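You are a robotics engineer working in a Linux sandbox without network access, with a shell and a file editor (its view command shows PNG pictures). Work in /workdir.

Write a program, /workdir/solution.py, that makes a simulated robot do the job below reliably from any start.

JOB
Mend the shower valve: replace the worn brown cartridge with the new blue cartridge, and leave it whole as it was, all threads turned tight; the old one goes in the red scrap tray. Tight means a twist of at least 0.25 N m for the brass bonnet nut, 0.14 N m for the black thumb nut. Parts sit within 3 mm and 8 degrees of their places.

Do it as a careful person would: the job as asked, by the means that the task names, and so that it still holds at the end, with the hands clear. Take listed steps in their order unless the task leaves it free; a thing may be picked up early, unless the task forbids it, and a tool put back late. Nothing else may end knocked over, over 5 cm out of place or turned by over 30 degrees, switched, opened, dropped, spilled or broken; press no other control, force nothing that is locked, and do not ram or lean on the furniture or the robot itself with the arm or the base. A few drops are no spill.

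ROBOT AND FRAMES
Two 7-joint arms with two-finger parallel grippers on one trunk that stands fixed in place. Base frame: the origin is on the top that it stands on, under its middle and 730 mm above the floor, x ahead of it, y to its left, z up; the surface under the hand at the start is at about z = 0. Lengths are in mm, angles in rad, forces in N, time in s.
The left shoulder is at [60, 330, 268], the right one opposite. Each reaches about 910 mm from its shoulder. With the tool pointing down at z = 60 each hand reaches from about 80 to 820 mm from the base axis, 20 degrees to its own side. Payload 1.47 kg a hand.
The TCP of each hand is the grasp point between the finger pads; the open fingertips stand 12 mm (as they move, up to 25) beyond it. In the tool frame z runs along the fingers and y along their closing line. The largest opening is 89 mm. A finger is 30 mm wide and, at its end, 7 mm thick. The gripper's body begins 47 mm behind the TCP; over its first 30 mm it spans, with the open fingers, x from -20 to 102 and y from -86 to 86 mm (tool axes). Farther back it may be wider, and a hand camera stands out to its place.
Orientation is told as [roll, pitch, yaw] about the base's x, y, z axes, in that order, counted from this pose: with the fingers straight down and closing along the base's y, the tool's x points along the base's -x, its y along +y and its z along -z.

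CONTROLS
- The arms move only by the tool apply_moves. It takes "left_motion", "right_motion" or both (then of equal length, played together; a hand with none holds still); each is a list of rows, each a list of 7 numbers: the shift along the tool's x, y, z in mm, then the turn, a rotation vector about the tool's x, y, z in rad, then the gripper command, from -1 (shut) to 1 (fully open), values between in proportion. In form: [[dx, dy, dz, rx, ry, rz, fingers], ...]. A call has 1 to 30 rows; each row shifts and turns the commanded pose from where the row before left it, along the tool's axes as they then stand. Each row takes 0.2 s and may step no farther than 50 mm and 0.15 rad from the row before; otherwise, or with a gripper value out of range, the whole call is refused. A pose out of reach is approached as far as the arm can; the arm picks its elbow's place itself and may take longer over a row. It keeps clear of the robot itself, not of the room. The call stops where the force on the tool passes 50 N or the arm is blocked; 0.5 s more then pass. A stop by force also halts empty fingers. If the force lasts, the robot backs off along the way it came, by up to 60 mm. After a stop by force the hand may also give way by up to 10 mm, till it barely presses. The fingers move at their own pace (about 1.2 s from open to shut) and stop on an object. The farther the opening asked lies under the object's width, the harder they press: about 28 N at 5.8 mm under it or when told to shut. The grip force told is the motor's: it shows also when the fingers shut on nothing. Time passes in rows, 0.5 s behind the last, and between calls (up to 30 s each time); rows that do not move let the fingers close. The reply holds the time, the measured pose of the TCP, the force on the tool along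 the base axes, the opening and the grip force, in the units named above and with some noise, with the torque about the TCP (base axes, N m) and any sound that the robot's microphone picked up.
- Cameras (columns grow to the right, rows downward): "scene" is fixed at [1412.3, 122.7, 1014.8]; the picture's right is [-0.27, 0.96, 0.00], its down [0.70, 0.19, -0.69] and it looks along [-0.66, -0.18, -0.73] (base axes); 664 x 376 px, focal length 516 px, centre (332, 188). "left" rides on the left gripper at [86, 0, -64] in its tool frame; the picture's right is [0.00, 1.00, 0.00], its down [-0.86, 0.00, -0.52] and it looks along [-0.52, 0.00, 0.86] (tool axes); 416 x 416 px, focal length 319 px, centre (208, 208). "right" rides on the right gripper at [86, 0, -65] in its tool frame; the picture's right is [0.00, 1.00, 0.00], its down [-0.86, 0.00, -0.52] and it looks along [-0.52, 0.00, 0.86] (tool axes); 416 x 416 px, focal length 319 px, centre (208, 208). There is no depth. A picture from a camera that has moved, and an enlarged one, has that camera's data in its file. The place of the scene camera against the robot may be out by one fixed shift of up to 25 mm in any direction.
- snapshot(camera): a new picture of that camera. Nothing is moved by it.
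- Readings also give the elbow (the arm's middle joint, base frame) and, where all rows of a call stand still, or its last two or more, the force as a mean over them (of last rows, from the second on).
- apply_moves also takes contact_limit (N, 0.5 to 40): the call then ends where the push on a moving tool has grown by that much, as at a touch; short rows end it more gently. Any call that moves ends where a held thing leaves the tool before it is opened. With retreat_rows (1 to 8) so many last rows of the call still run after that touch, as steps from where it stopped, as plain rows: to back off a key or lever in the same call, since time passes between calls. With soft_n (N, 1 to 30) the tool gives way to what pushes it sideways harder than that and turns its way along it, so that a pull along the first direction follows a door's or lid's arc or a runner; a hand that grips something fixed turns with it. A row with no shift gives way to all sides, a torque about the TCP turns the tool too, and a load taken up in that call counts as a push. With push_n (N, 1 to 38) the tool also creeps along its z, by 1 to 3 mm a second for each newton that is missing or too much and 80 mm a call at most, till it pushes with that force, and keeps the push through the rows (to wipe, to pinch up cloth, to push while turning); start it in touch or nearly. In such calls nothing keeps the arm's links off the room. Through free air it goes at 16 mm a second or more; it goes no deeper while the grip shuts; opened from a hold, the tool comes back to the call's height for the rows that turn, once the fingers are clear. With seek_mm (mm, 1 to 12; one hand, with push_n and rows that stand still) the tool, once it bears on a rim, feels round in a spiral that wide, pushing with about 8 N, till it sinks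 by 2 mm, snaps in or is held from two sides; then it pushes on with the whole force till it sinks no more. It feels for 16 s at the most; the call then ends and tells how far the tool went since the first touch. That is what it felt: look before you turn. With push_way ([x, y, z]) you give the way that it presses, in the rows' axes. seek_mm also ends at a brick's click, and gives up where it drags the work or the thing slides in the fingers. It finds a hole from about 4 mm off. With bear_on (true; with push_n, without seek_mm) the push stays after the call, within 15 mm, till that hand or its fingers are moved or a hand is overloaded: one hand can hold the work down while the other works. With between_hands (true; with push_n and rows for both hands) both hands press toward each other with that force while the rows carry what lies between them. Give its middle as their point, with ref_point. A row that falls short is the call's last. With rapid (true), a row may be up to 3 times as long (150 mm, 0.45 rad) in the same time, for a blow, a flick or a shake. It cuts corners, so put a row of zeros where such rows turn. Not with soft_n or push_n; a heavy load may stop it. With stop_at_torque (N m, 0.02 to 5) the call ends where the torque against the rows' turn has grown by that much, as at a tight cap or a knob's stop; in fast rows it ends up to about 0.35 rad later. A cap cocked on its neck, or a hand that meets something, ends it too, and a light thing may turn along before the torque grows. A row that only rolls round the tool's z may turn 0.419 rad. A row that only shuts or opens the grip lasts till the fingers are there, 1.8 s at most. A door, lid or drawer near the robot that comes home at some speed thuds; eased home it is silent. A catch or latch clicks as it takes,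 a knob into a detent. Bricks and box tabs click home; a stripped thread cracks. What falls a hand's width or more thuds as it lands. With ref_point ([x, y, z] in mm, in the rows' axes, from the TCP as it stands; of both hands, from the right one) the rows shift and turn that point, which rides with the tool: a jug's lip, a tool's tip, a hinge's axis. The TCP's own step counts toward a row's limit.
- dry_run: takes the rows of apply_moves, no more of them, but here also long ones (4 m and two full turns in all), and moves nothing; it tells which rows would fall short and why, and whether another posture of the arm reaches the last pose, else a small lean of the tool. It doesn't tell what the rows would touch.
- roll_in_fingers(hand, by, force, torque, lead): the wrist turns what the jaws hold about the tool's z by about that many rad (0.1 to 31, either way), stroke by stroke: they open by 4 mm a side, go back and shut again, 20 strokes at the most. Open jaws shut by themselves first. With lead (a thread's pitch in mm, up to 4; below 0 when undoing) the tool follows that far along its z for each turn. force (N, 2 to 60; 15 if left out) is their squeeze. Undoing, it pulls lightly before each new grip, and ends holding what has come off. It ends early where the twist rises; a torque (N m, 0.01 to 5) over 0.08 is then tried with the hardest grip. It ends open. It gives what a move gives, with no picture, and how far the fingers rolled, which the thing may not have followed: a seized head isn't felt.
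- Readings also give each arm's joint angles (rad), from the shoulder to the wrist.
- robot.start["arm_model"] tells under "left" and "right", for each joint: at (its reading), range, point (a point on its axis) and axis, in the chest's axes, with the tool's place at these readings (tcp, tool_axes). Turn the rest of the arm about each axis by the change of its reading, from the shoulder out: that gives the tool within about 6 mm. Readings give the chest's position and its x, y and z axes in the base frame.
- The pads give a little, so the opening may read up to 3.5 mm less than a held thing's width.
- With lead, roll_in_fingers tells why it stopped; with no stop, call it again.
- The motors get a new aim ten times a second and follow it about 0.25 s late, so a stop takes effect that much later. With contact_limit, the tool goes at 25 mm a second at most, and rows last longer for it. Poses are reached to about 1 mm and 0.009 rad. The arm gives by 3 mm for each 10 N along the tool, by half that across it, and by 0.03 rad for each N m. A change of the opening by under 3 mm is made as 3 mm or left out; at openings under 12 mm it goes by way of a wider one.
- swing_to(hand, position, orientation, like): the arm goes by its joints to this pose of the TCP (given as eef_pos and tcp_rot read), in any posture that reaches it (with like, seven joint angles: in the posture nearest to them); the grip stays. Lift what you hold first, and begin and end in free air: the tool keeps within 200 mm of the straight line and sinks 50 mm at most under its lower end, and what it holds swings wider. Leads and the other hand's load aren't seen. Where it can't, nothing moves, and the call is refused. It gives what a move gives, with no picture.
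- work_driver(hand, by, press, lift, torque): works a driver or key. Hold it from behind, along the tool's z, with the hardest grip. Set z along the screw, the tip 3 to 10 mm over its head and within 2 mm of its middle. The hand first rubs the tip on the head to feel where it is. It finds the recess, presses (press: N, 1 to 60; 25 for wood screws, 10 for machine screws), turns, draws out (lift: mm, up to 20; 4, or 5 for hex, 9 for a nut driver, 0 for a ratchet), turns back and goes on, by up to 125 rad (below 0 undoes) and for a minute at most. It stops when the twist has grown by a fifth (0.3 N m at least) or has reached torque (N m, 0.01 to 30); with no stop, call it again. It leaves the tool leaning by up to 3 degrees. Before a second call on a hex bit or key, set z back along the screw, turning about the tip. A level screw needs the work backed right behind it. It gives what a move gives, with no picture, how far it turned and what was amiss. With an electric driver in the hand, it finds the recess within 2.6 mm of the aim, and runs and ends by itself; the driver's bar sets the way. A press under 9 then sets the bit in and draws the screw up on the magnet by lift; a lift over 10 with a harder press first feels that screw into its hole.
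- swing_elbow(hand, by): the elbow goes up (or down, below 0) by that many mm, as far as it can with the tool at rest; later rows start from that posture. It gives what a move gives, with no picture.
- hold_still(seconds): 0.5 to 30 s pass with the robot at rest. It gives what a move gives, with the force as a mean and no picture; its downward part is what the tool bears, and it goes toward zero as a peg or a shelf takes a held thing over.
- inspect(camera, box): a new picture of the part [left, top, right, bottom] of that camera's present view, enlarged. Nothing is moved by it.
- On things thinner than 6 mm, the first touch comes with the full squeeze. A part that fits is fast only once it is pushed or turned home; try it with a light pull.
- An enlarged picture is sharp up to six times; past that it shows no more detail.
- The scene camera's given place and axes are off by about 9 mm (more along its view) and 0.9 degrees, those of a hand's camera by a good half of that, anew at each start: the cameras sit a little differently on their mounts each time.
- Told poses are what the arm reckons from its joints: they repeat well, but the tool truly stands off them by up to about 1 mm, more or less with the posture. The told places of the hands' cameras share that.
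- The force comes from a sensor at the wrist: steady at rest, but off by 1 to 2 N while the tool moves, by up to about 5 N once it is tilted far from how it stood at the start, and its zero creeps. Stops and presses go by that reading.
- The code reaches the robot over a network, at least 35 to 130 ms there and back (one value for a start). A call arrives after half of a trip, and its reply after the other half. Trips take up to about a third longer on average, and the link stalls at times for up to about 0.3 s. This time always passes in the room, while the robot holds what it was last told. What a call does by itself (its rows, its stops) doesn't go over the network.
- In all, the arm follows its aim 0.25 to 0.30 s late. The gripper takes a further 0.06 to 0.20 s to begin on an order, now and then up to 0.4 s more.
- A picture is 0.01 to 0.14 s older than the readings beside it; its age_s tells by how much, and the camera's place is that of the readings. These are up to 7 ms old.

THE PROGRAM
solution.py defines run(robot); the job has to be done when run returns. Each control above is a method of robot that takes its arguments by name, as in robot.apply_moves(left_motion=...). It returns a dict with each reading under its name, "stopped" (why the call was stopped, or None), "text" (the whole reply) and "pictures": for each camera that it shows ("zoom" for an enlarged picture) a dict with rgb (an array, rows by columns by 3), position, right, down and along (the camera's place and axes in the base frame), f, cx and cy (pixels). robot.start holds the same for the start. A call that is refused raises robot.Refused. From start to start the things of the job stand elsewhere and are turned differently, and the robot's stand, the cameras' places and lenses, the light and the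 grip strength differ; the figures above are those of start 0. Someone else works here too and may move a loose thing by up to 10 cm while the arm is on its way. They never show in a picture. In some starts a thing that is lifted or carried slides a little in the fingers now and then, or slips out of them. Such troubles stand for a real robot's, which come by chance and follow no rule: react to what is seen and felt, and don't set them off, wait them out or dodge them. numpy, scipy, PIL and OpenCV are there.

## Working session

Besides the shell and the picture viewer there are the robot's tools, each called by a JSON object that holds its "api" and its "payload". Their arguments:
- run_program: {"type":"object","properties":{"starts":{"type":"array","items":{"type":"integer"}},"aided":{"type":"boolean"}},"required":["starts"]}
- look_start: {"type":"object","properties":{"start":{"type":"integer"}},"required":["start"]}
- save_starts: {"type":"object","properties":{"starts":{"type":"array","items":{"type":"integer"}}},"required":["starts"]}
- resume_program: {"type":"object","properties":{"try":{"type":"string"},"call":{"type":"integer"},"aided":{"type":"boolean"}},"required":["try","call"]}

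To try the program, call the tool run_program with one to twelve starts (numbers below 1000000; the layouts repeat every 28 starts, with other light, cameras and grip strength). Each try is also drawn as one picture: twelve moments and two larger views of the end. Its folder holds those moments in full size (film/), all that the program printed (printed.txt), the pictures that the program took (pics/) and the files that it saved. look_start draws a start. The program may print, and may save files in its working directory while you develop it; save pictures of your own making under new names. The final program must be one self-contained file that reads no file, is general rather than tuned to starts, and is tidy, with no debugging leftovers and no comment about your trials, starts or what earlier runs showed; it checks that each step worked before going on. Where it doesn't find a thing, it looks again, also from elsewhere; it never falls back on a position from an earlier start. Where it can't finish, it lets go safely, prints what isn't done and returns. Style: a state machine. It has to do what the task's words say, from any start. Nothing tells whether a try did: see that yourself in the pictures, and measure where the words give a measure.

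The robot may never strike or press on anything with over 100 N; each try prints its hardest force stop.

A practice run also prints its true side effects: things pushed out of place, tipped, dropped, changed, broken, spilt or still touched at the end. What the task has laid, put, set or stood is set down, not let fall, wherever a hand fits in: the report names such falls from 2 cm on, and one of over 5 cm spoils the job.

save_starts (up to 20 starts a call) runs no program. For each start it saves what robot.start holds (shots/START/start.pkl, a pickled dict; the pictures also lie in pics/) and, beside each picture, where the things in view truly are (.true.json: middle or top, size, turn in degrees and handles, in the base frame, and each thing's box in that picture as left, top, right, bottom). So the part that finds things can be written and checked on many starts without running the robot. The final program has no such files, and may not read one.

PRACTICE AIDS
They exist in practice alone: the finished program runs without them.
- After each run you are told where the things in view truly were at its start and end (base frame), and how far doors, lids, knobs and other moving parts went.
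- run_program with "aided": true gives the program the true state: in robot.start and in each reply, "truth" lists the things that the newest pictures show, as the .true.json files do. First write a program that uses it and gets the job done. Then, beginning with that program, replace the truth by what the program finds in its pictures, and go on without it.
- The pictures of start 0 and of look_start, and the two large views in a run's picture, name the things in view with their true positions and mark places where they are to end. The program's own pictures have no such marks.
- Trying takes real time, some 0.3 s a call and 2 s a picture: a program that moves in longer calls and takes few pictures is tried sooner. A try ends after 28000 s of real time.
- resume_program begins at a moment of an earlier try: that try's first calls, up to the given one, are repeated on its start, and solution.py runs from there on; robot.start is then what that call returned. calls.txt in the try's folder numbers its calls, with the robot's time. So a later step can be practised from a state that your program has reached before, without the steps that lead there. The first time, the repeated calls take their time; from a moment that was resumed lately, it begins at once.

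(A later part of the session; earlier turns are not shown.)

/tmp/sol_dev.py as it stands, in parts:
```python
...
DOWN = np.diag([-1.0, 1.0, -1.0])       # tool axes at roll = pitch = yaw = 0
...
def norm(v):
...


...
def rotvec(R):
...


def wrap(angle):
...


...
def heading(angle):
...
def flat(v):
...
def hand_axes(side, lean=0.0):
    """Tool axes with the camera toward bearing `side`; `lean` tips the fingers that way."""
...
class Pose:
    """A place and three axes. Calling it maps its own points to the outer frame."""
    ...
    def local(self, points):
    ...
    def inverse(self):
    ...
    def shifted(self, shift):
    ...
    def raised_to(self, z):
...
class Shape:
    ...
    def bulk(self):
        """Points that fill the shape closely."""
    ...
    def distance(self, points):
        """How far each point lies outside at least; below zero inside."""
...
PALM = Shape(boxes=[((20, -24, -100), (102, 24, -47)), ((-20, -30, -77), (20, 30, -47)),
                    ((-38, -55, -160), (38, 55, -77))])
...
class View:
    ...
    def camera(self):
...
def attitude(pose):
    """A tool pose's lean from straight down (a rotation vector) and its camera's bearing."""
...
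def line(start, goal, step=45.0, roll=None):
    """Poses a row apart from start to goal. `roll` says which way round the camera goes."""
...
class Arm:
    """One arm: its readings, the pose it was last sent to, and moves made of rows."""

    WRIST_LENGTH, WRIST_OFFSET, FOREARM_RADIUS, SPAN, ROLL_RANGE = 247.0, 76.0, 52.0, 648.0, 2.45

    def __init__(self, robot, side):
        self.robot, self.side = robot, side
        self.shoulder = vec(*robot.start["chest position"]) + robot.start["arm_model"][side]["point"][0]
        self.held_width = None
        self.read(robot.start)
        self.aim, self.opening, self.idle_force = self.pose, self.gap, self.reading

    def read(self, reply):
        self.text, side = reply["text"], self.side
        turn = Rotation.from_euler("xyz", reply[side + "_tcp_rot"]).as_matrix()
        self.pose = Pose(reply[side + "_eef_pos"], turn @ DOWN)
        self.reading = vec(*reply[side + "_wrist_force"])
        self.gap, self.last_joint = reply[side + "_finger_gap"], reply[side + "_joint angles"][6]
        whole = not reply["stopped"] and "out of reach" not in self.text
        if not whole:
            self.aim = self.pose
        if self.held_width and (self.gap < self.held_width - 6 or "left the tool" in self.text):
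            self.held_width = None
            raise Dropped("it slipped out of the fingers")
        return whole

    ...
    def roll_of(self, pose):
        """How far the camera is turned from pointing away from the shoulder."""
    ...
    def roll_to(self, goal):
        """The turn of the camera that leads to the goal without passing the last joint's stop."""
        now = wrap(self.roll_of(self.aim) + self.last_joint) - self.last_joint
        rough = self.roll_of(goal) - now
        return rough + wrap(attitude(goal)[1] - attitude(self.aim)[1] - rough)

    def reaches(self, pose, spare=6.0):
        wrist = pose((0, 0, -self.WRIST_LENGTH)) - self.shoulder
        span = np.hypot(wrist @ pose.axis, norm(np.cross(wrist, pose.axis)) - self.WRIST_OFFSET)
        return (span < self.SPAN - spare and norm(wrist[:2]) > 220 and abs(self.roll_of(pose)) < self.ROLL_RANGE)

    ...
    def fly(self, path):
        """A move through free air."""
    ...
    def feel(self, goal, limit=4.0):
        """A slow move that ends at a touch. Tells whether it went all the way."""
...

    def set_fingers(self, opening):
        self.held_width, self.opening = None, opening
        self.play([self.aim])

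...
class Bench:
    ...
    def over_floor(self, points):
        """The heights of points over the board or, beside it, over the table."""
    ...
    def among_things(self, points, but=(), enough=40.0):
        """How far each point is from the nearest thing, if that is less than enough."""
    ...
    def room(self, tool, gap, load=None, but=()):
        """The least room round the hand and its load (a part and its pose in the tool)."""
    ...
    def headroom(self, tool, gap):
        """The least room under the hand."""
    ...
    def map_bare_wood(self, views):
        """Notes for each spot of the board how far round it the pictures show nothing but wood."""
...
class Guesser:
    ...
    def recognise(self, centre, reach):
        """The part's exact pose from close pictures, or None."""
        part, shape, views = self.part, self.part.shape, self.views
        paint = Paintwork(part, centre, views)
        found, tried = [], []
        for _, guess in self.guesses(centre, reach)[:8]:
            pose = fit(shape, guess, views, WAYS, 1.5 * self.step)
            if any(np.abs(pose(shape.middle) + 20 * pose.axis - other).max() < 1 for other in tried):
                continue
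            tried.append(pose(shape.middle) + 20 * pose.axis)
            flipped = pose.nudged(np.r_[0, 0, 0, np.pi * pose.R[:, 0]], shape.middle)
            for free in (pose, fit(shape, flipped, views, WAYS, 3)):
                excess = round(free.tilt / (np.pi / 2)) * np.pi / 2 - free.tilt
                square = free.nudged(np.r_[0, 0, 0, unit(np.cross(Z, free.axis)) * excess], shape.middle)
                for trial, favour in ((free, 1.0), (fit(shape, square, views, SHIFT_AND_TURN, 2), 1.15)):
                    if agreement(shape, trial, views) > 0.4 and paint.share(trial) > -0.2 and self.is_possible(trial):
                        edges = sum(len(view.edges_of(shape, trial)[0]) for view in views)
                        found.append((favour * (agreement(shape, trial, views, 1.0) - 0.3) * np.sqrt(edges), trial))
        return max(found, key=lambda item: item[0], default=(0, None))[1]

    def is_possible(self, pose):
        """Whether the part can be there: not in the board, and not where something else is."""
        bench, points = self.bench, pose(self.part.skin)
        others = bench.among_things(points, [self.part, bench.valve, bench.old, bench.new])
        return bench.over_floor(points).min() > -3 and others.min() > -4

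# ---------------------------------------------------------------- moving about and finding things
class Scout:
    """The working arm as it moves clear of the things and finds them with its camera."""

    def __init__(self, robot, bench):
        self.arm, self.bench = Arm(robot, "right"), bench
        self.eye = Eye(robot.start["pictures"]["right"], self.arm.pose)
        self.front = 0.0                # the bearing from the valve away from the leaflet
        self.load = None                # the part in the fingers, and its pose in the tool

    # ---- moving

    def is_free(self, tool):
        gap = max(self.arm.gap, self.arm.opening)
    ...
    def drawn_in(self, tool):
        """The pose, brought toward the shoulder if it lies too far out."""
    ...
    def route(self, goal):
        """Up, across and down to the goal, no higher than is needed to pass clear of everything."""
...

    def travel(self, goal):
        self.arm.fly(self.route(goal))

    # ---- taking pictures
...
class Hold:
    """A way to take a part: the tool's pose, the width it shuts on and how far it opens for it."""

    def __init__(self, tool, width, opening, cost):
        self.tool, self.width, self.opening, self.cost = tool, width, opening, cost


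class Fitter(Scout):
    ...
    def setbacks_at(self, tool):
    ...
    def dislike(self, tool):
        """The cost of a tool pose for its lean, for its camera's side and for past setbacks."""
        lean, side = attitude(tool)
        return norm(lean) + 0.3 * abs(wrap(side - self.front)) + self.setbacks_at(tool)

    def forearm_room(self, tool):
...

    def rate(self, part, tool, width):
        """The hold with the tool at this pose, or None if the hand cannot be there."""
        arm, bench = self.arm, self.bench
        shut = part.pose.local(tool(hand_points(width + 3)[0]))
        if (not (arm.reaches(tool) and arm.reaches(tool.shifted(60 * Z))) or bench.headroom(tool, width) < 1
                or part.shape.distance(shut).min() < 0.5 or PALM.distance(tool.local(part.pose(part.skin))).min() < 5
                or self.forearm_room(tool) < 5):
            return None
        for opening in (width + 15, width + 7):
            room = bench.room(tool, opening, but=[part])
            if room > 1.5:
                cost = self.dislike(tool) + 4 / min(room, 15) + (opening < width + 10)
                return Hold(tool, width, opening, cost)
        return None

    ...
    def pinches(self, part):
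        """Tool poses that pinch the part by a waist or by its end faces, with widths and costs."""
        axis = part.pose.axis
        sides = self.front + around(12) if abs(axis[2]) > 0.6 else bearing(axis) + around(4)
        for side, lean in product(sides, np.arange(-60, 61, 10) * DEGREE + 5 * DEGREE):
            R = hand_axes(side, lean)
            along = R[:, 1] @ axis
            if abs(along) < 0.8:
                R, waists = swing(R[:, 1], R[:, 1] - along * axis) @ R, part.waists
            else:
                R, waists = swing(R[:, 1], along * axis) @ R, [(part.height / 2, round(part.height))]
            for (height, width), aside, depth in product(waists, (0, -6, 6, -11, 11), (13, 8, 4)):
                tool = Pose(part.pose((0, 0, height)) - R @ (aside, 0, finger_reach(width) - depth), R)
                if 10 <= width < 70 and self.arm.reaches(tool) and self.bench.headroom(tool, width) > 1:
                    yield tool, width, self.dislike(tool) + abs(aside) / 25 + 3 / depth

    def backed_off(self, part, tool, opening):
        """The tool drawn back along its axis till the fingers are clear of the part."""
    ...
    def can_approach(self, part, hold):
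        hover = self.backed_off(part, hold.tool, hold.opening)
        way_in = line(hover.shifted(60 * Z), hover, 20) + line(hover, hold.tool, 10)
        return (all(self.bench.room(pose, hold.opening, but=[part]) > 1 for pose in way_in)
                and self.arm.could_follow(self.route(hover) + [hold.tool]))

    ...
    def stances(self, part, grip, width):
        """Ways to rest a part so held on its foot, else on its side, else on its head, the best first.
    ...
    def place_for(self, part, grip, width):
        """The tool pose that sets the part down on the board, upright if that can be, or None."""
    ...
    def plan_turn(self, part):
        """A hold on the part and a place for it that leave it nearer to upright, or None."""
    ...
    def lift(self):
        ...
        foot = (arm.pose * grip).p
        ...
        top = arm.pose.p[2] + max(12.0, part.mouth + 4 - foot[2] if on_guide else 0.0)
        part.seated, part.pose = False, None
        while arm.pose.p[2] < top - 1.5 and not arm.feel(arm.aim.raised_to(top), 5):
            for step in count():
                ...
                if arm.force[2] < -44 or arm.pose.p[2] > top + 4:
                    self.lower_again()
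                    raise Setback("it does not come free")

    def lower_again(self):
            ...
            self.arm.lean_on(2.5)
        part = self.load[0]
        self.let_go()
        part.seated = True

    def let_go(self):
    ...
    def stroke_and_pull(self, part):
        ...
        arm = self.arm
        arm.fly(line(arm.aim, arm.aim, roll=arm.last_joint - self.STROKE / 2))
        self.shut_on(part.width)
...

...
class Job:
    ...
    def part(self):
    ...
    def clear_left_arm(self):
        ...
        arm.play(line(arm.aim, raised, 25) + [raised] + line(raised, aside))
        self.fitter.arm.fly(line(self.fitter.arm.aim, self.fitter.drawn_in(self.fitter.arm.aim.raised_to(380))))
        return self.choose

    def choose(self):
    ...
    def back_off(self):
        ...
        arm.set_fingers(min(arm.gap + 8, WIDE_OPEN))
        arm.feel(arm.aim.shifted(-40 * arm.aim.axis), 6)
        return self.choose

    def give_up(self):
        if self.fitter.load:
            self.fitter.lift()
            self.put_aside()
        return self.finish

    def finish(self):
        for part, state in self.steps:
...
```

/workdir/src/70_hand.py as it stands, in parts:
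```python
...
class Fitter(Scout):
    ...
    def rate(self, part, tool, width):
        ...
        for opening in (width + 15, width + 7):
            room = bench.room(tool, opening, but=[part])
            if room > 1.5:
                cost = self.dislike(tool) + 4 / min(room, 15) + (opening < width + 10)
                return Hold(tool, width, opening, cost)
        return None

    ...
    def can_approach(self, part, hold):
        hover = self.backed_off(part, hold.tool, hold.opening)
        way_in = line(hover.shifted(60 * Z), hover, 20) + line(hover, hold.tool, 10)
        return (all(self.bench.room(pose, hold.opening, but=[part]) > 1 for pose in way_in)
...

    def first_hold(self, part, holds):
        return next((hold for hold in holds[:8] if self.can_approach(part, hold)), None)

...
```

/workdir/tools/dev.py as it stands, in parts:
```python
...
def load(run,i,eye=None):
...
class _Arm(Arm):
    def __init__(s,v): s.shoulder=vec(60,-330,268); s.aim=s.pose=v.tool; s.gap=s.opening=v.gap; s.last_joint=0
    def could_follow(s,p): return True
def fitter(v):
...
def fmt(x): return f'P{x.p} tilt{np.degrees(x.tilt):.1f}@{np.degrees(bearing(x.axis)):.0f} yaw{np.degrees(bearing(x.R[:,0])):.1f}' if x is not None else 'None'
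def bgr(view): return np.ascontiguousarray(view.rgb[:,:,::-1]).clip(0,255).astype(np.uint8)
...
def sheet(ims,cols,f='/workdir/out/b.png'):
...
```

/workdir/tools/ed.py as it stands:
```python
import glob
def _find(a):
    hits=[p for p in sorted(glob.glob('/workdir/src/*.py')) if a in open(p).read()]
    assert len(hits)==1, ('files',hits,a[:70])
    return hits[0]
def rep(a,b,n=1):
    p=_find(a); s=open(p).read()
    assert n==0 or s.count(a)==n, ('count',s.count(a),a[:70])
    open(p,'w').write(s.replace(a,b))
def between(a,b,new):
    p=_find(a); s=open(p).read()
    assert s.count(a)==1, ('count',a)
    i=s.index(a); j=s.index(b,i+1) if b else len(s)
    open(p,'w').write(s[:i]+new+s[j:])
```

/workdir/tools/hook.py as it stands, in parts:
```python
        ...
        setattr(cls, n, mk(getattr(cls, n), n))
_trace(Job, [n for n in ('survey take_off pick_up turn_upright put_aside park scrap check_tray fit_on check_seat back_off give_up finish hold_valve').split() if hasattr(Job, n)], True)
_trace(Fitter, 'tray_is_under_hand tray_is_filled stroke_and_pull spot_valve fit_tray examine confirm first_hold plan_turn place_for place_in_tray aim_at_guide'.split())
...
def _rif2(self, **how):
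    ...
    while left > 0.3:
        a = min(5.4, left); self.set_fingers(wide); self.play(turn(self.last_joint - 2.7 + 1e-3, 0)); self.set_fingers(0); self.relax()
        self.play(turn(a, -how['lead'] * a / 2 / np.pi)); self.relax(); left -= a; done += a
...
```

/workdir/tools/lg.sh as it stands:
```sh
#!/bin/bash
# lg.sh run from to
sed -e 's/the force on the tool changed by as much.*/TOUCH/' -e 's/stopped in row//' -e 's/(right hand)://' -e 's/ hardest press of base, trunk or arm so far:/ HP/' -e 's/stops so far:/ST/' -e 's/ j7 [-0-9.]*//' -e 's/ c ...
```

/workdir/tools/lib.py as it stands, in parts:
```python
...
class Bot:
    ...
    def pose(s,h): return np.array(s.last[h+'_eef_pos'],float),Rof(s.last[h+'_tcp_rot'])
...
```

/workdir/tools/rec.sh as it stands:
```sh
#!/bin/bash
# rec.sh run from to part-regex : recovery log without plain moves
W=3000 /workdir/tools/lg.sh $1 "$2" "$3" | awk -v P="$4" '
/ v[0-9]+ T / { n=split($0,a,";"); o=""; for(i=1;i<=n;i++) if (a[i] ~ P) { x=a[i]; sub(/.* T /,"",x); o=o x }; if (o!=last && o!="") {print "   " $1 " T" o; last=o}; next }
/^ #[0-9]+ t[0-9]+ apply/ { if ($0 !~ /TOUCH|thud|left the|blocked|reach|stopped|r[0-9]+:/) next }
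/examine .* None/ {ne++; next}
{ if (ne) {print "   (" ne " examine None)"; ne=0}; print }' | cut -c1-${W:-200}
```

```bash
cd /workdir; sed -n '1,/GYM drop/p' runs/027_start7/printed.txt | grep -E "^ +#|^==" | sed -E 's/ F \[[^]]*\]//; s/  +/ /g' | cut -c1-130 | awk '{print}' | head -95
```

```text
 #1 t4 apply0 [458.4, -243.0, 303.1] [0.004, -0.002, 0.0] gap 88.9 J 1.6 -0.6 -1.0 2.0 -0.5 1.5 -2.5 E -158/252
 #2 t5 apply2 [458.1, -243.2, 380.3] [0.004, -0.002, -0.002] gap 88.9 J 1.6 -0.6 -1.0 1.8 -0.5 1.6 -2.5 E -139/263
== survey [knob] call 2 t5 wall8
 #3 t7 apply4 [379.5, -89.7, 399.9] [-0.004, -0.002, -0.143] gap 88.9 J 1.7 -0.4 -0.8 1.8 -0.3 1.6 -2.1 E -84/285
 #5 t9 apply4 [520.2, -110.7, 369.9] [-0.006, 0.003, -0.334] gap 88.9 J 1.5 0.3 -1.2 1.5 0.3 1.6 -2.6 E 61/275
 #7 t12 apply12 [520.4, -111.0, 370.1] [0.002, 0.0, -1.907] gap 88.9 J 1.6 0.5 -1.5 1.5 0.5 1.6 -1.1 E 108/255
 #9 t15 apply12 [520.2, -110.9, 369.6] [0.002, 0.0, 2.805] gap 88.9 J 1.5 0.8 -1.8 1.4 0.8 1.8 0.3 E 153/214
 #11 t19 apply12 [519.8, -109.8, 369.8] [0.0, 0.003, 1.232] gap 88.9 J 1.4 1.0 -1.9 1.4 1.0 2.0 1.7 E 170/177
 #13 t23 apply9 [531.8, -104.9, 214.5] [0.004, 0.0, 2.36] gap 88.9 J 1.6 1.1 -1.7 1.8 1.0 1.6 0.6 E 206/150
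 #15 t26 apply12 [528.8, -90.7, 227.5] [0.0, 0.0, -2.351] gap 88.9 J 1.6 0.8 -1.6 1.8 0.8 1.4 -0.9 E 173/200
 #17 t29 apply12 [514.4, -104.3, 215.1] [0.0, 0.002, -0.782] gap 88.9 J 1.7 0.5 -1.4 1.9 0.5 1.2 -2.3 E 123/251
 #19 t33 apply6 [565.1, 133.3, 184.3] [-0.005, 0.005, -0.524] gap 88.9 J 1.1 1.0 -0.9 0.8 0.8 1.5 -2.1 E 55/120
 #20 t34 apply1 [565.7, 132.9, 187.1] [0.002, 0.0, -0.515] gap 88.9 J 1.1 1.0 -0.9 0.8 0.7 1.5 -2.1 E 57/123
 #22 t38 apply16 [591.2, 125.2, 190.7] [0.005, 0.269, -2.438] gap 88.9 J 1.4 1.0 -1.2 1.3 1.0 1.2 -0.5 E 124/144
 #24 t43 apply20 [598.2, 89.0, 186.3] [-0.007, 0.0, 1.4] gap 88.9 J 1.1 1.2 -1.3 0.9 1.1 1.6 2.1 E 78/102
 #25 t44 apply1 [596.3, 91.0, 187.2] [0.0, 0.004, 1.401] gap 88.9 J 1.1 1.2 -1.3 0.8 1.1 1.7 2.1 E 76/102
== take_off [knob] call 26 t44 wall77
 #27 t50 apply7 [550.1, -122.4, 243.3] [-0.005, -0.002, 2.367] gap 88.9 J 1.5 0.8 -1.6 1.7 0.8 1.5 0.6 E 172/197
 #30 t52 apply1 [550.8, -123.1, 243.2] [-0.004, -0.002, 2.365] gap 58.9 J 1.5 0.8 -1.6 1.7 0.8 1.5 0.6 E 171/197
 #31 t53 apply3 [523.1, -104.7, 203.7] [-0.004, -0.002, 2.365] gap 58.9 J 1.6 0.9 -1.6 1.8 0.9 1.4 0.6 E 186/191
 #32 t56 apply9c [523.8, -104.7, 168.6] [-0.004, -0.002, 2.365] gap 58.9 J 1.6 0.9 -1.5 1.9 0.9 1.3 0.6 E 194/180
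 #33 t58 apply1 [523.4, -105.1, 168.7] [-0.002, 0.0, 2.363] gap 44.1 J 1.6 0.9 -1.5 1.9 0.9 1.3 0.6 E 194/180
 #34 t58 apply1 [523.3, -105.1, 168.7] [-0.002, 0.0, 2.363] gap 44.1 J 1.6 0.9 -1.5 1.9 0.9 1.3 0.6 E 194/180
 #35 t59 apply5c [523.3, -105.1, 168.7] [-0.002, 0.0, 2.363] gap 44.1 J 1.6 0.9 -1.5 1.9 0.9 1.3 0.6 E 194/180 r2: TOUCH
== park [knob] call 44 t67 wall130
== put_aside [knob] call 44 t67 wall130
 #45 t72 apply18 [384.0, -238.6, 66.9] [0.0, 0.0, 2.363] gap 44.1 J 2.0 0.9 -1.7 2.6 1.1 1.0 0.3 E 227/192
 #46 t75 apply11c [384.1, -238.3, 41.6] [0.0, 0.0, 2.363] gap 43.7 J 1.9 0.9 -1.6 2.6 1.2 1.0 0.2 E 226/191 r9: TOUCH
 #47 t76 apply1 [384.1, -238.3, 41.5] [0.0, 0.0, 2.363] gap 58.9 J 1.9 0.9 -1.6 2.6 1.2 1.0 0.2 E 226/191
 #48 t77 apply3 [383.2, -238.6, 76.7] [0.0, 0.0, 2.363] gap 58.9 J 2.0 0.9 -1.7 2.6 1.1 1.0 0.3 E 226/194
== take_off [black thumb nut] call 48 t77 wall151
 #49 t80 apply9 [551.3, -124.4, 242.4] [0.002, 0.0, 2.354] gap 58.9 J 1.5 0.8 -1.6 1.7 0.8 1.5 0.6 E 166/202
 #50 t81 apply1 [550.2, -122.6, 242.7] [-0.002, 0.0, 2.354] gap 58.9 J 1.5 0.8 -1.6 1.7 0.8 1.5 0.6 E 168/202
 #53 t82 apply1 [550.2, -122.8, 242.5] [-0.002, 0.0, 2.364] gap 40.2 J 1.5 0.8 -1.6 1.7 0.8 1.5 0.6 E 167/203
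 #54 t84 apply5 [480.8, -147.3, 172.3] [-0.002, 0.0, 2.364] gap 40.2 J 1.8 0.8 -1.7 2.1 0.9 1.3 0.6 E 201/201
 #55 t86 apply5c [480.8, -146.9, 151.5] [0.0, 0.0, 2.364] gap 40.2 J 1.8 0.8 -1.6 2.1 0.9 1.2 0.5 E 203/197
 #56 t87 apply1 [480.5, -147.0, 152.7] [0.0, 0.0, 2.364] gap 25.0 J 1.8 0.8 -1.6 2.1 0.9 1.2 0.5 E 204/198
 #57 t88 apply1 [480.4, -146.8, 151.5] [0.0, 0.0, 2.364] gap 32.8 J 1.8 0.8 -1.6 2.1 0.9 1.2 0.5 E 203/197
 #58 t90 apply6 [480.6, -147.2, 152.1] [0.002, 0.0, 0.197] gap 32.8 J 1.7 1.2 -1.7 2.1 1.2 1.5 2.6 E 249/118
 #59 t92 apply1 [480.4, -147.7, 152.2] [0.0, -0.002, 0.199] gap 24.6 J 1.7 1.2 -1.7 2.1 1.2 1.5 2.6 E 249/118
 #60 t95 apply14 [480.3, -147.0, 153.3] [0.002, -0.002, -0.683] gap 23.0 J 1.6 0.2 -1.3 2.2 0.2 0.9 -2.2 E 45/286
 #61 t96 apply1 [480.3, -146.9, 153.3] [0.002, -0.002, -0.683] gap 33.1 J 1.6 0.2 -1.3 2.2 0.2 0.9 -2.2 E 45/286
 #62 t99 apply13 [481.0, -147.1, 153.3] [0.005, -0.003, 0.691] gap 33.1 J 1.8 1.1 -1.7 2.1 1.1 1.5 2.1 E 244/132
 #63 t101 apply1 [481.1, -147.3, 153.3] [0.005, -0.004, 0.693] gap 24.6 J 1.8 1.1 -1.7 2.1 1.1 1.5 2.1 E 243/133
 #64 t104 apply14 [480.8, -147.3, 154.5] [0.0, -0.005, -0.188] gap 23.0 J 1.6 0.1 -1.2 2.2 0.2 0.9 -2.7 E 35/288
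 #65 t105 apply1 [480.8, -147.3, 154.5] [0.0, -0.005, -0.188] gap 23.0 J 1.6 0.1 -1.2 2.2 0.2 0.9 -2.7 E 35/288
 #66 t106 apply1 [480.8, -147.3, 154.5] [0.0, -0.005, -0.188] gap 33.1 J 1.6 0.1 -1.2 2.2 0.2 0.9 -2.7 E 35/288
 #67 t110 apply14 [480.6, -147.6, 154.9] [0.005, -0.005, 0.731] gap 33.1 J 1.8 1.1 -1.7 2.1 1.1 1.5 2.0 E 243/134
 #68 t111 apply1 [480.7, -147.8, 154.9] [0.005, -0.005, 0.74] gap 24.2 J 1.8 1.1 -1.7 2.1 1.1 1.5 2.0 E 242/135
 #69 t114 apply14 [480.5, -147.1, 156.0] [0.002, -0.01, -0.147] gap 24.2 J 1.6 0.1 -1.2 2.2 0.1 0.9 -2.7 E 31/289
 #70 t115 apply1 [480.5, -147.0, 155.9] [0.002, -0.01, -0.147] gap 32.8 J 1.6 0.1 -1.2 2.2 0.1 0.9 -2.7 E 31/289
 #71 t119 apply14 [480.4, -147.5, 155.7] [0.002, -0.011, 0.744] gap 32.8 J 1.8 1.1 -1.7 2.1 1.1 1.5 2.0 E 242/135
 #72 t120 apply1 [480.6, -147.5, 156.0] [0.002, -0.01, 0.745] gap 24.6 J 1.8 1.1 -1.7 2.1 1.1 1.5 2.0 E 242/135
 #73 t123 apply14 [480.8, -147.5, 157.7] [0.002, -0.005, -0.132] gap 24.6 J 1.6 0.1 -1.2 2.2 0.1 0.9 -2.7 E 31/289
 #74 t124 apply1 [480.8, -147.5, 157.6] [0.002, -0.006, -0.134] gap 33.1 J 1.6 0.1 -1.2 2.2 0.1 0.9 -2.7 E 31/289
 #75 t128 apply14 [480.9, -147.3, 158.0] [0.003, -0.011, 0.743] gap 33.1 J 1.8 1.1 -1.7 2.1 1.1 1.5 2.0 E 243/136
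 #76 t129 apply1 [481.1, -147.7, 157.9] [0.003, -0.011, 0.743] gap 25.0 J 1.8 1.1 -1.7 2.1 1.1 1.5 2.0 E 243/136
 #77 t132 apply14 [480.8, -147.3, 159.2] [0.0, -0.012, -0.135] gap 25.0 J 1.6 0.1 -1.2 2.2 0.1 0.9 -2.7 E 28/289
 #78 t134 apply1 [480.8, -147.2, 159.1] [0.0, -0.012, -0.135] gap 33.5 J 1.6 0.1 -1.2 2.2 0.1 0.9 -2.7 E 28/289
 #79 t137 apply14 [480.5, -147.4, 158.9] [-0.002, -0.012, 0.757] gap 33.5 J 1.8 1.1 -1.7 2.1 1.1 1.5 2.0 E 243/136
 #80 t138 apply1 [480.6, -147.5, 158.7] [-0.002, -0.012, 0.759] gap 25.0 J 1.8 1.1 -1.7 2.1 1.1 1.5 2.0 E 243/136
 #81 t141 apply11 [480.8, -147.2, 159.7] [-0.005, -0.009, -1.524] gap 25.0 J 1.8 0.3 -1.4 2.2 0.4 1.0 -1.5 E 84/277
 #82 t143 apply1 [480.8, -147.2, 159.6] [-0.005, -0.011, -1.524] gap 32.8 J 1.8 0.3 -1.4 2.2 0.4 1.0 -1.5 E 84/277
 #83 t144 apply1 [480.8, -147.2, 159.6] [-0.005, -0.011, -1.524] gap 32.8 J 1.8 0.3 -1.4 2.2 0.4 1.0 -1.5 E 84/277
 #84 t144 apply1 [480.6, -147.4, 156.1] [0.0, 0.001, -1.524] gap 32.8 J 1.8 0.3 -1.4 2.2 0.4 0.9 -1.5 E 82/278
 #85 t145 apply1 [480.7, -147.8, 156.1] [0.0, 0.001, -1.524] gap 32.8 J 1.8 0.3 -1.4 2.2 0.4 0.9 -1.5 E 82/278
 #86 t148 apply11 [480.8, -147.9, 156.6] [-0.005, 0.004, 0.567] gap 32.8 J 1.8 1.2 -1.7 2.1 1.1 1.5 2.2 E 245/127
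 #87 t149 apply1 [480.7, -147.7, 156.5] [-0.003, 0.005, 0.569] gap 24.2 J 1.8 1.1 -1.7 2.1 1.1 1.5 2.2 E 245/128
 #88 t152 apply12 [480.8, -147.0, 157.7] [0.002, 0.005, -1.004] gap 23.0 J 1.7 0.2 -1.3 2.2 0.3 0.9 -1.9 E 57/284
 #89 t154 apply1 [481.1, -147.9, 157.5] [0.0, 0.005, -1.012] gap 32.4 J 1.7 0.2 -1.4 2.2 0.3 0.9 -1.9 E 57/284
 #90 t154 apply1 [481.1, -147.9, 157.5] [0.0, 0.005, -1.012] gap 32.4 J 1.7 0.2 -1.4 2.2 0.3 0.9 -1.9 E 57/284
 #91 t155 apply1 [481.0, -148.1, 156.6] [0.0, 0.005, -1.012] gap 32.4 J 1.7 0.2 -1.3 2.2 0.3 0.9 -1.9 E 59/284
 #92 t162 apply29 [480.9, -147.8, 156.5] [0.0, 0.004, 1.342] gap 32.4 J 1.8 1.0 -1.7 2.1 1.0 1.4 1.5 E 232/155
 #93 t163 apply1 [480.9, -147.7, 156.6] [0.0, 0.004, 1.342] gap 23.0 J 1.8 1.0 -1.7 2.1 1.0 1.4 1.5 E 232/155
 #94 t169 apply29 [481.1, -147.4, 157.3] [0.002, 0.0, -0.939] gap 23.0 J 1.7 0.2 -1.3 2.2 0.2 0.9 -2.0 E 52/285
 #95 t170 apply1 [480.6, -147.7, 158.1] [-0.004, 0.003, -0.937] gap 23.0 J 1.7 0.2 -1.3 2.2 0.2 0.9 -2.0 E 53/285
 #96 t171 apply1 [480.6, -147.6, 157.9] [-0.004, 0.003, -0.939] gap 23.0 J 1.7 0.2 -1.3 2.2 0.2 0.9 -2.0 E 53/285
 #97 t172 apply1 [480.4, -147.7, 159.6] [-0.005, 0.002, -0.941] gap 23.0 J 1.7 0.2 -1.3 2.2 0.2 0.9 -2.0 E 52/285
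 #98 t172 apply1 [481.3, -147.8, 161.0] [-0.004, 0.002, -0.941] gap 23.0 J 1.7 0.2 -1.3 2.2 0.2 0.9 -2.0 E 54/285
 #99 t173 apply1 [481.0, -147.3, 162.8] [-0.004, 0.002, -0.941] gap 23.0 J 1.7 0.2 -1.4 2.2 0.2 0.9 -2.0 E 52/285
 #100 t174 apply4c [481.1, -147.6, 175.2] [-0.004, 0.002, -0.941] gap 23.0 J 1.8 0.2 -1.4 2.2 0.2 1.0 -1.9 E 41/288
 #102 t180 apply24 [472.0, -137.7, 191.9] [0.002, 0.002, 2.36] gap 23.0 J 1.9 0.8 -1.7 2.1 0.9 1.3 0.6 E 203/202
```

```bash
cd /workdir; grep -l "leant" runs/02[3-7]*/printed.txt; for s in 2 11 1; do echo "-- $s"; grep -E "leant|blocked" runs/027_start$s/printed.txt | sed -E 's/  +/ /g' | cut -c1-240 | head -5; done; W=200 tools/rec.sh 027_start4 "GYM drop" "END" showekno | head -20; cd tools; cat > /tmp/a.py <<'E'
exec(open('/workdir/tools/dev.py').read())
ims=[]
for i in range(12,24):
    v=load('027_start4',i); b=v.bench
    ims.append(cv2.resize(bgr(v),(400,400)))
sheet(ims,4)
E
python3 /tmp/a.py
```

```text
runs/025_start1/printed.txt
runs/025_start11/printed.txt
runs/027_start11/printed.txt
runs/027_start12/printed.txt
runs/027_start2/printed.txt
-- 2
 #189 t341 apply4 [455.6, -297.5, 217.9] [-0.005, -0.015, 1.438] F [-0.4, 0.1, 0.1] gap 61.6 J 1.4 1.4 -2.1 2.2 1.2 1.9 0.9 E 272/66 the right upper arm leant on something, up to 35 N
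 #190 t342 apply1 [455.6, -295.8, 217.7] [-0.003, -0.003, 1.444] F [0.1, -0.1, 0.4] gap 61.6 J 1.5 1.4 -2.1 2.2 1.2 1.9 0.9 E 272/64 the right upper arm leant on something, up to 44 N
 #192 t346 apply14 [521.9, -228.8, 213.1] [0.016, -0.009, -2.92] F [-0.2, 0.2, 0.2] gap 61.6 J 1.5 1.2 -1.8 2.0 1.1 1.7 -0.8 E 237/124 the right upper arm leant on something, up to 44 N
 #236 t447 apply14 [441.4, -247.5, 256.2] [-0.003, -0.009, 1.575] F [-0.5, 0.7, 0.4] gap 63.2 J 1.5 1.4 -2.2 2.1 1.1 2.0 0.8 E 266/68 the right upper arm leant on something, up to 14 N
 #237 t448 apply1 [441.7, -247.2, 255.9] [-0.002, -0.002, 1.567] F [0.0, 0.3, 0.4] gap 63.2 J 1.5 1.4 -2.2 2.1 1.1 2.0 0.8 E 267/67 the right upper arm leant on something, up to 19 N
-- 11
 #307 t555 apply4 [522.3, -135.4, 260.8] [-0.005, -0.016, 1.67] F [0.2, 0.1, 0.5] gap 47.5 J 1.4 1.4 -2.1 1.7 1.3 2.1 1.1 E 219/65 the right upper arm leant on something, up to 45 N
 #308 t557 apply1 [523.0, -135.8, 262.9] [-0.005, -0.014, 1.674] F [-0.1, -0.1, 0.4] gap 47.5 J 1.4 1.4 -2.0 1.7 1.3 2.0 1.1 E 221/80 the right upper arm leant on something, up to 55 N r1: the arm was blocked (upper arm on something outside
 #353 t642 apply7 [511.5, -123.5, 270.6] [0.0, 0.0, 1.696] F [-0.1, 0.0, 0.4] gap 47.5 J 1.4 1.4 -2.1 1.7 1.3 2.1 1.0 E 217/65 the right upper arm leant on something, up to 27 N
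 #355 t645 apply14 [539.2, -86.4, 268.7] [0.005, -0.003, -2.662] F [-0.2, -0.3, 0.1] gap 47.5 J 1.4 1.3 -2.0 1.6 1.3 2.0 -0.7 E 197/96 the right upper arm leant on something, up to 25 N
-- 1
GYM drop knob kind c at [369. 45. 161.] lean 0.00 t66
park, knob: gym
== back_off [knob] call 46 t68 wall139
== pick_up [knob] call 48 t71 wall144
   v12 T showekno [376, 78, 72] 90
 places [383. 35. 151.] [341. -4. 136.] [422. 73. 136.] [376. 77. 144.] [259. -61. 36.] 43 cpu33.8
   (3 examine None)
 places [382. 34. 151.] [346. -8. 136.] [357. 63. 141.] [424. 73. 136.] [392. 91. 143.] 37 cpu27.0
   (3 examine None)
 places [384. 127. 140.] [391. 39. 153.] [430. 78. 141.] [253. 403. 23.] [434. 39. 144.] 27 cpu20.8
   (3 examine None)
 places [365. -34. 141.] [379. 27. 153.] [337. -19. 159.] [ 553. -164. 25.] [ 503. -210. 25.] 27 cpu23.8
   (3 examine None)
pick_up, knob: it is not to be seen
== back_off [knob] call 151 t367 wall667
== pick_up [knob] call 153 t374 wall673
 places [383. 35. 151.] [341. -4. 136.] [422. 73. 136.] [372. -19. 144.] [379. 81. 144.] 41 cpu29.4
   (3 examine None)
 places [382. 34. 151.] [343. -8. 136.] [357. 63. 141.] [424. 73. 136.] [392. 87. 142.] 37 cpu25.5
   (3 examine None)
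```

View /workdir/out/b.png

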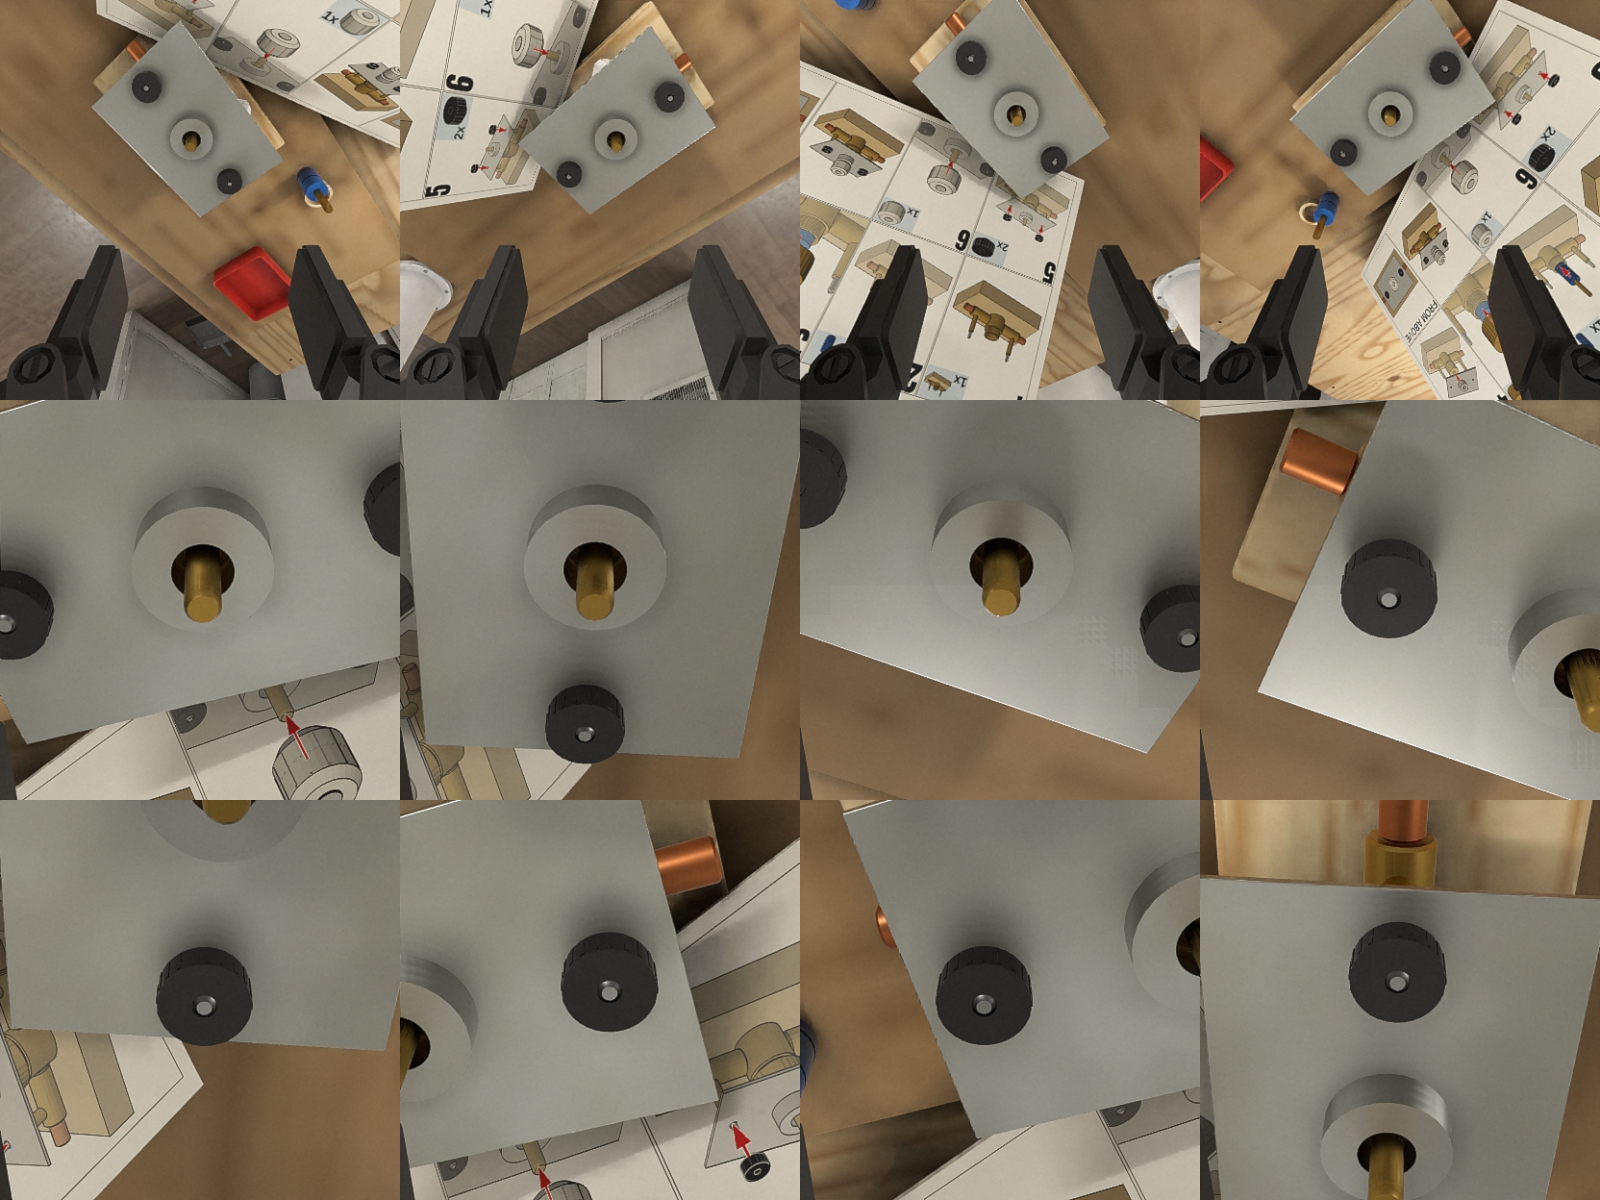

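```bash
cd /workdir; rm -rf src_bak_027; cp -r src src_bak_027; cat > /tmp/e.py <<'E'
exec(open('/workdir/tools/ed.py').read())
# posture
rep('''        self.gap, self.last_joint = reply[side + "_finger_gap"], reply[side + "_joint angles"][6]
''','''        self.gap, self.joints = reply[side + "_finger_gap"], reply[side + "_joint angles"]
''')
rep("now = wrap(self.roll_of(self.aim) + self.last_joint) - self.last_joint","now = wrap(self.roll_of(self.aim) + self.joints[6]) - self.joints[6]")
rep("roll=arm.last_joint - self.STROKE / 2","roll=arm.joints[6] - self.STROKE / 2")
rep("WRIST_LENGTH, WRIST_OFFSET, FOREARM_RADIUS, SPAN, ROLL_RANGE = 247.0, 76.0, 52.0, 648.0, 2.45",
    "WRIST_LENGTH, WRIST_OFFSET, FOREARM_RADIUS, SPAN = 247.0, 76.0, 52.0, 648.0\n    SURE_ROLL, MOST_ROLL = 2.45, 2.95")
rep("    def reaches(self, pose, spare=6.0):","    def reaches(self, pose, spare=6.0, roll=SURE_ROLL):")
rep("return (span < self.SPAN - spare and norm(wrist[:2]) > 220 and abs(self.roll_of(pose)) < self.ROLL_RANGE)",
    "return span < self.SPAN - spare and norm(wrist[:2]) > 220 and abs(self.roll_of(pose)) < roll")
rep('''    def set_fingers(self, opening):''','''    def swing_to(self, goal, like):
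        orientation = Rotation.from_matrix(goal.R @ DOWN).as_euler("xyz")
        self.read(self.robot.swing_to(hand=self.side, position=goal.p.tolist(), orientation=orientation.tolist(),
                                      like=like))
        self.aim = self.pose

    def set_fingers(self, opening):''')
rep('''    def travel(self, goal):
        self.arm.fly(self.route(goal))
''','''    def straighten(self):
        """Brings the elbow back to the top, lest it wander so far aside that it meets the leaflet."""
        arm = self.arm
        azimuth = arm.azimuth(arm.aim.p)
        rest = Pose(flat(arm.shoulder) + 460 * heading(azimuth) + 390 * Z, hand_axes(azimuth))
        arm.fly(self.route(rest))
        arm.swing_to(rest, like=[azimuth, 0.0, 0.0, 1.6, 0.0, 1.6, 0.0])

    def travel(self, goal):
        if abs(self.arm.joints[2]) > self.MOST_TWIST and not self.load:
            self.straighten()
        self.arm.fly(self.route(goal))
''')
rep('''    """The working arm as it moves clear of the things and finds them with its camera."""
''','''    """The working arm as it moves clear of the things and finds them with its camera."""

    MOST_TWIST = 1.0                    # of the upper arm about itself
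''')
rep('''        self.fitter.arm.fly(line(self.fitter.arm.aim, self.fitter.drawn_in(self.fitter.arm.aim.raised_to(380))))
        return self.choose''','''        self.fitter.arm.fly(line(self.fitter.arm.aim, self.fitter.drawn_in(self.fitter.arm.aim.raised_to(380))))
        self.fitter.straighten()
        return self.choose''')
# twins
between('''        bench, points = self.bench, pose(self.part.skin)
        others''',None,'''        bench, part = self.bench, self.part
        overlap = bench.among_things(pose(part.shape.bulk[::7]), [part]) < -1
        return bench.over_floor(pose(part.skin)).min() > -3 and overlap.mean() < 0.15

''') if False else None
rep('''        bench, points = self.bench, pose(self.part.skin)
        others = bench.among_things(points, [self.part, bench.valve, bench.old, bench.new])
        return bench.over_floor(points).min() > -3 and others.min() > -4
''','''        bench, part = self.bench, self.part
        overlap = bench.among_things(pose(part.shape.bulk[::7]), [part]) < -1
        return bench.over_floor(pose(part.skin)).min() > -3 and overlap.mean() < 0.15

''')
rep('''        part.seated, part.pose = False, None
        while''','''        seated, part.seated, part.pose = part.seated, False, None
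        while''')
rep('''                    self.lower_again()
''','''                    self.lower_again()
                    part.seated = seated
''')
rep('''        part = self.load[0]
        self.let_go()
        part.seated = True
''','''        self.let_go()
''')
# tight holds
rep('''    """A way to take a part: the tool's pose, the width it shuts on and how far it opens for it."""

    def __init__(self, tool, width, opening, cost):
        self.tool, self.width, self.opening, self.cost = tool, width, opening, cost
''','''    """A way to take a part: the tool's pose, the width it shuts on, its opening, the room it needs."""

    def __init__(self, tool, width, opening, margin, cost):
        self.tool, self.width, self.opening, self.margin, self.cost = tool, width, opening, margin, cost
''')
rep('''    def rate(self, part, tool, width):''','''    def rate(self, part, tool, width, margin=1.5):''')
rep('''        if (not (arm.reaches(tool) and arm.reaches(tool.shifted(60 * Z))) or bench.headroom(tool, width) < 1
                or part.shape.distance(shut).min() < 0.5 or PALM.distance(tool.local(part.pose(part.skin))).min() < 5
                or self.forearm_room(tool) < 5):''','''        if (not all(arm.reaches(tool.shifted(rise * Z), roll=arm.MOST_ROLL) for rise in (0, 60))
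                or bench.headroom(tool, width) < 1 or self.forearm_room(tool) < 5
                or part.shape.distance(shut).min() < 0.5 or PALM.distance(tool.local(part.pose(part.skin))).min() < 5):''')
rep('''            if room > 1.5:
                cost = self.dislike(tool) + 4 / min(room, 15) + (opening < width + 10)
                return Hold(tool, width, opening, cost)''','''            if room > margin:
                cost = self.dislike(tool) + 4 / np.clip(room, 1, 15) + (opening < width + 10)
                return Hold(tool, width, opening, margin, cost)''')
rep('''        return norm(lean) + 0.3 * abs(wrap(side - self.front)) + self.setbacks_at(tool)''',
'''        overrolled = abs(self.arm.roll_of(tool)) > self.arm.SURE_ROLL
        return norm(lean) + 0.3 * abs(wrap(side - self.front)) + overrolled + self.setbacks_at(tool)''')
rep('''                if 10 <= width < 70 and self.arm.reaches(tool) and self.bench.headroom(tool, width) > 1:
''','''                if 10 <= width < 70 and self.bench.headroom(tool, width) > 1:
''')
rep("self.bench.room(pose, hold.opening, but=[part]) > 1 for pose in way_in","self.bench.room(pose, hold.opening, but=[part]) > hold.margin - 0.5 for pose in way_in")
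rep('''        tried = []
        for _, tool, width in sorted(plans, key=lambda plan: plan[0]):
            if len(tried) < 12 and all(norm(rotvec(tool.R.T @ other.R)) > 0.1 for other in tried):
                hold = self.rate(part, tool, width)
                if hold is not None:
                    tried.append(tool)
                    place = self.can_approach(part, hold) and self.place_for(part, tool.inverse() * part.pose, width)
                    if place:
                        return hold, place
        return None
''','''        plans.sort(key=lambda plan: plan[0])
        for margin in (1.5, -3.0):
            tried = []
            for _, tool, width in plans:
                fresh = len(tried) < 12 and all(norm(rotvec(tool.R.T @ other.R)) > 0.1 for other in tried)
                hold = fresh and self.rate(part, tool, width, margin)
                if hold:
                    tried.append(tool)
                    place = self.can_approach(part, hold) and self.place_for(part, tool.inverse() * part.pose, width)
                    if place:
                        return hold, place
        return None
''')
# postponing
rep('''        arm.feel(arm.aim.shifted(-40 * arm.aim.axis), 6)
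        return self.choose
''','''        arm.feel(arm.aim.shifted(-40 * arm.aim.axis), 6)
        plate = self.bench.plate
        hard_to_get = self.setbacks > 1 and not self.part.seated and self.steps[0][1] == self.park
        return self.postpone if hard_to_get and plate.seated else self.choose

    def postpone(self):
        """Leaves a fallen part till the plate is off, when there is more to see and more room."""
        self.steps.insert(self.steps.index((self.bench.plate, self.park)) + 1, self.steps[0])
        return self.next_step
''')
E
python3 /tmp/e.py; sed -i 's/self.last_joint/self.joints[6]/g' tools/hook.py; sed -i 's/s.last_joint=0/s.joints=[0]*7/' tools/dev.py; sed -i 's/back_off give_up finish hold_valve/back_off postpone give_up finish/' tools/hook.py; grep -n "last_joint" src/* tools/*.py; cd tools; cat > /tmp/a.py <<'E'
exec(open('/workdir/tools/dev.py').read())
for run,i,k in (('027_start0',19,0),('027_start13',29,1)):
    v=load(run,i); f=fitter(v); b=v.bench; part=b.parts[k]; print(fmt(part.pose))
    b.map_bare_wood([load(run,j,v.eye) for j in range(5)])
    t=time.time(); r=f.plan_turn(part); print(time.time()-t)
    if r: h,p=r; print(fmt(h.tool),h.width,h.opening,h.margin,np.degrees(f.arm.roll_of(h.tool)),fmt(p))
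E
python3 /tmp/a.py
```

```text
P[443.83   7.73  25.28] tilt84.3@40 yaw176.3
1.843808889389038
P[ 447.35 -120.18   25.87] tilt180.0@69 yaw39.9
1.3731591701507568
P[ 441.81 -125.72   39.56] tilt175.0@45 yaw-135.0 25 40 1.5 -162.32853237729577 P[ 601.68 -157.74   39.7 ] tilt175.0@165 yaw-15.0
```

```bash
cd /workdir/tools; cat > /tmp/a.py <<'E'
exec(open('/workdir/tools/dev.py').read())
for run,i,k in (('027_start0',19,0),):
    v=load(run,i); f=fitter(v); b=v.bench; part=b.parts[k]; print(fmt(part.pose))
    b.map_bare_wood([load(run,j,v.eye) for j in range(5)])
    for t,w,c in f.pinches(part):
        h=f.rate(part,t,w,-3)
        if h:
            hover=f.backed_off(part,t,h.opening)
            way=line(hover.shifted(60*Z),hover,20)+line(hover,t,10)
            print(np.degrees(attitude(t)[0]).round(),round(np.degrees(attitude(t)[1])),w,h.opening,t.local(part.place).round(),[round(b.room(p,h.opening,but=[part])) for p in way],[(round(s[0],1),round(s[1],1)) for s in f.stances(part,t.inverse()*part.pose,w)], f.place_for(part,t.inverse()*part.pose,w) is not None)
E
python3 /tmp/a.py
```

```text
P[443.83   7.73  25.28] tilt84.3@40 yaw176.3
[23. 12.  0.] 132 33 48 [-6. -0. 17.] [31, 20, 15, 3, -2, -4, -4, -3] [(4.7, 1.6)] True
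[23. 12.  0.] 132 33 48 [-11.   0.  17.] [28, 21, 5, 1, 0, 0, -2] [(4.7, 1.6)] True
[23. 12.  0.] 132 33 48 [-11.  -0.  21.] [28, 21, 4, 2, 0, 1, 1] [(4.7, 1.6)] True
[-0. -8.  0.] -50 33 48 [ 0. -0. 17.] [36, 22, 9, 0, -6, -6, -3] [(4.7, 1.6)] True
```

```bash
cd /workdir; cat > /tmp/e.py <<'E'
exec(open('/workdir/tools/ed.py').read())
rep('''    """A way to take a part: the tool's pose, the width it shuts on, its opening, the room it needs."""

    def __init__(self, tool, width, opening, margin, cost):
        self.tool, self.width, self.opening, self.margin, self.cost = tool, width, opening, margin, cost
''','''    """A way to take a part: the tool's pose, the width it shuts on and how far it opens for it."""

    def __init__(self, tool, width, opening, cost):
        self.tool, self.width, self.opening, self.cost = tool, width, opening, cost
''')
rep('''            room = bench.room(tool, opening, but=[part])
            if room > margin:
                cost = self.dislike(tool) + 4 / np.clip(room, 1, 15) + (opening < width + 10)
                return Hold(tool, width, opening, margin, cost)''','''            room, hover = bench.room(tool, opening, but=[part]), self.backed_off(part, tool, opening)
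            way_in = line(hover.shifted(60 * Z), hover, 20) + line(hover, tool, 10)
            if room > margin and all(bench.room(pose, opening, but=[part]) > margin for pose in way_in):
                cost = self.dislike(tool) + 4 / np.clip(room, 1, 15) + (opening < width + 10)
                return Hold(tool, width, opening, cost)''')
between('''        hover = self.backed_off(part, hold.tool, hold.opening)
        way_in''','''    def first_hold''','''        return self.arm.could_follow(self.route(self.backed_off(part, hold.tool, hold.opening)) + [hold.tool])

''')
E
python3 /tmp/e.py; sed -n '/def can_approach/,/def free_spots/p' src/70_hand.py; cd tools; cat > /tmp/a.py <<'E'
exec(open('/workdir/tools/dev.py').read())
for run,i,k in (('027_start0',19,0),('027_start13',29,1)):
    v=load(run,i); f=fitter(v); b=v.bench; part=b.parts[k]; print(fmt(part.pose))
    b.map_bare_wood([load(run,j,v.eye) for j in range(5)])
    t=time.time(); r=f.plan_turn(part); print(time.time()-t)
    if r: h,p=r; print(fmt(h.tool),h.width,h.opening,np.degrees(f.arm.roll_of(h.tool)),fmt(p))
E
python3 /tmp/a.py; cat /workdir/tools/build.sh
```

```text
    def can_approach(self, part, hold):
        return self.arm.could_follow(self.route(self.backed_off(part, hold.tool, hold.opening)) + [hold.tool])

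    def first_hold(self, part, holds):
        return next((hold for hold in holds[:8] if self.can_approach(part, hold)), None)

    def free_spots(self, part):
P[443.83   7.73  25.28] tilt84.3@40 yaw176.3
2.684095621109009
P[453.11  19.25  46.87] tilt154.4@118 yaw132.9 33 48 101.62691104568927 P[ 393.75 -242.05   50.77] tilt180.0@75 yaw-15.2
P[ 447.35 -120.18   25.87] tilt180.0@69 yaw39.9
1.4652163982391357
P[ 441.81 -125.72   39.56] tilt175.0@45 yaw-135.0 25 40 -162.32853237729577 P[ 601.68 -157.74   39.7 ] tilt175.0@165 yaw-15.0
#!/bin/bash
# build.sh [dev] [extra python]
cd /workdir
if [ "$1" = dev ]; then cat src/*.py tools/hook.py > solution.py; echo "$2" >> solution.py; else cat src/*.py > solution.py; fi
python -c "exec(compile(open('solution.py').read(),'solution.py','exec'))" && wc -l solution.py
```

```bash
cd /workdir; tools/build.sh dev "DEV.update(tmax=120, quiet=True)"
```

```text
2140 solution.py
```

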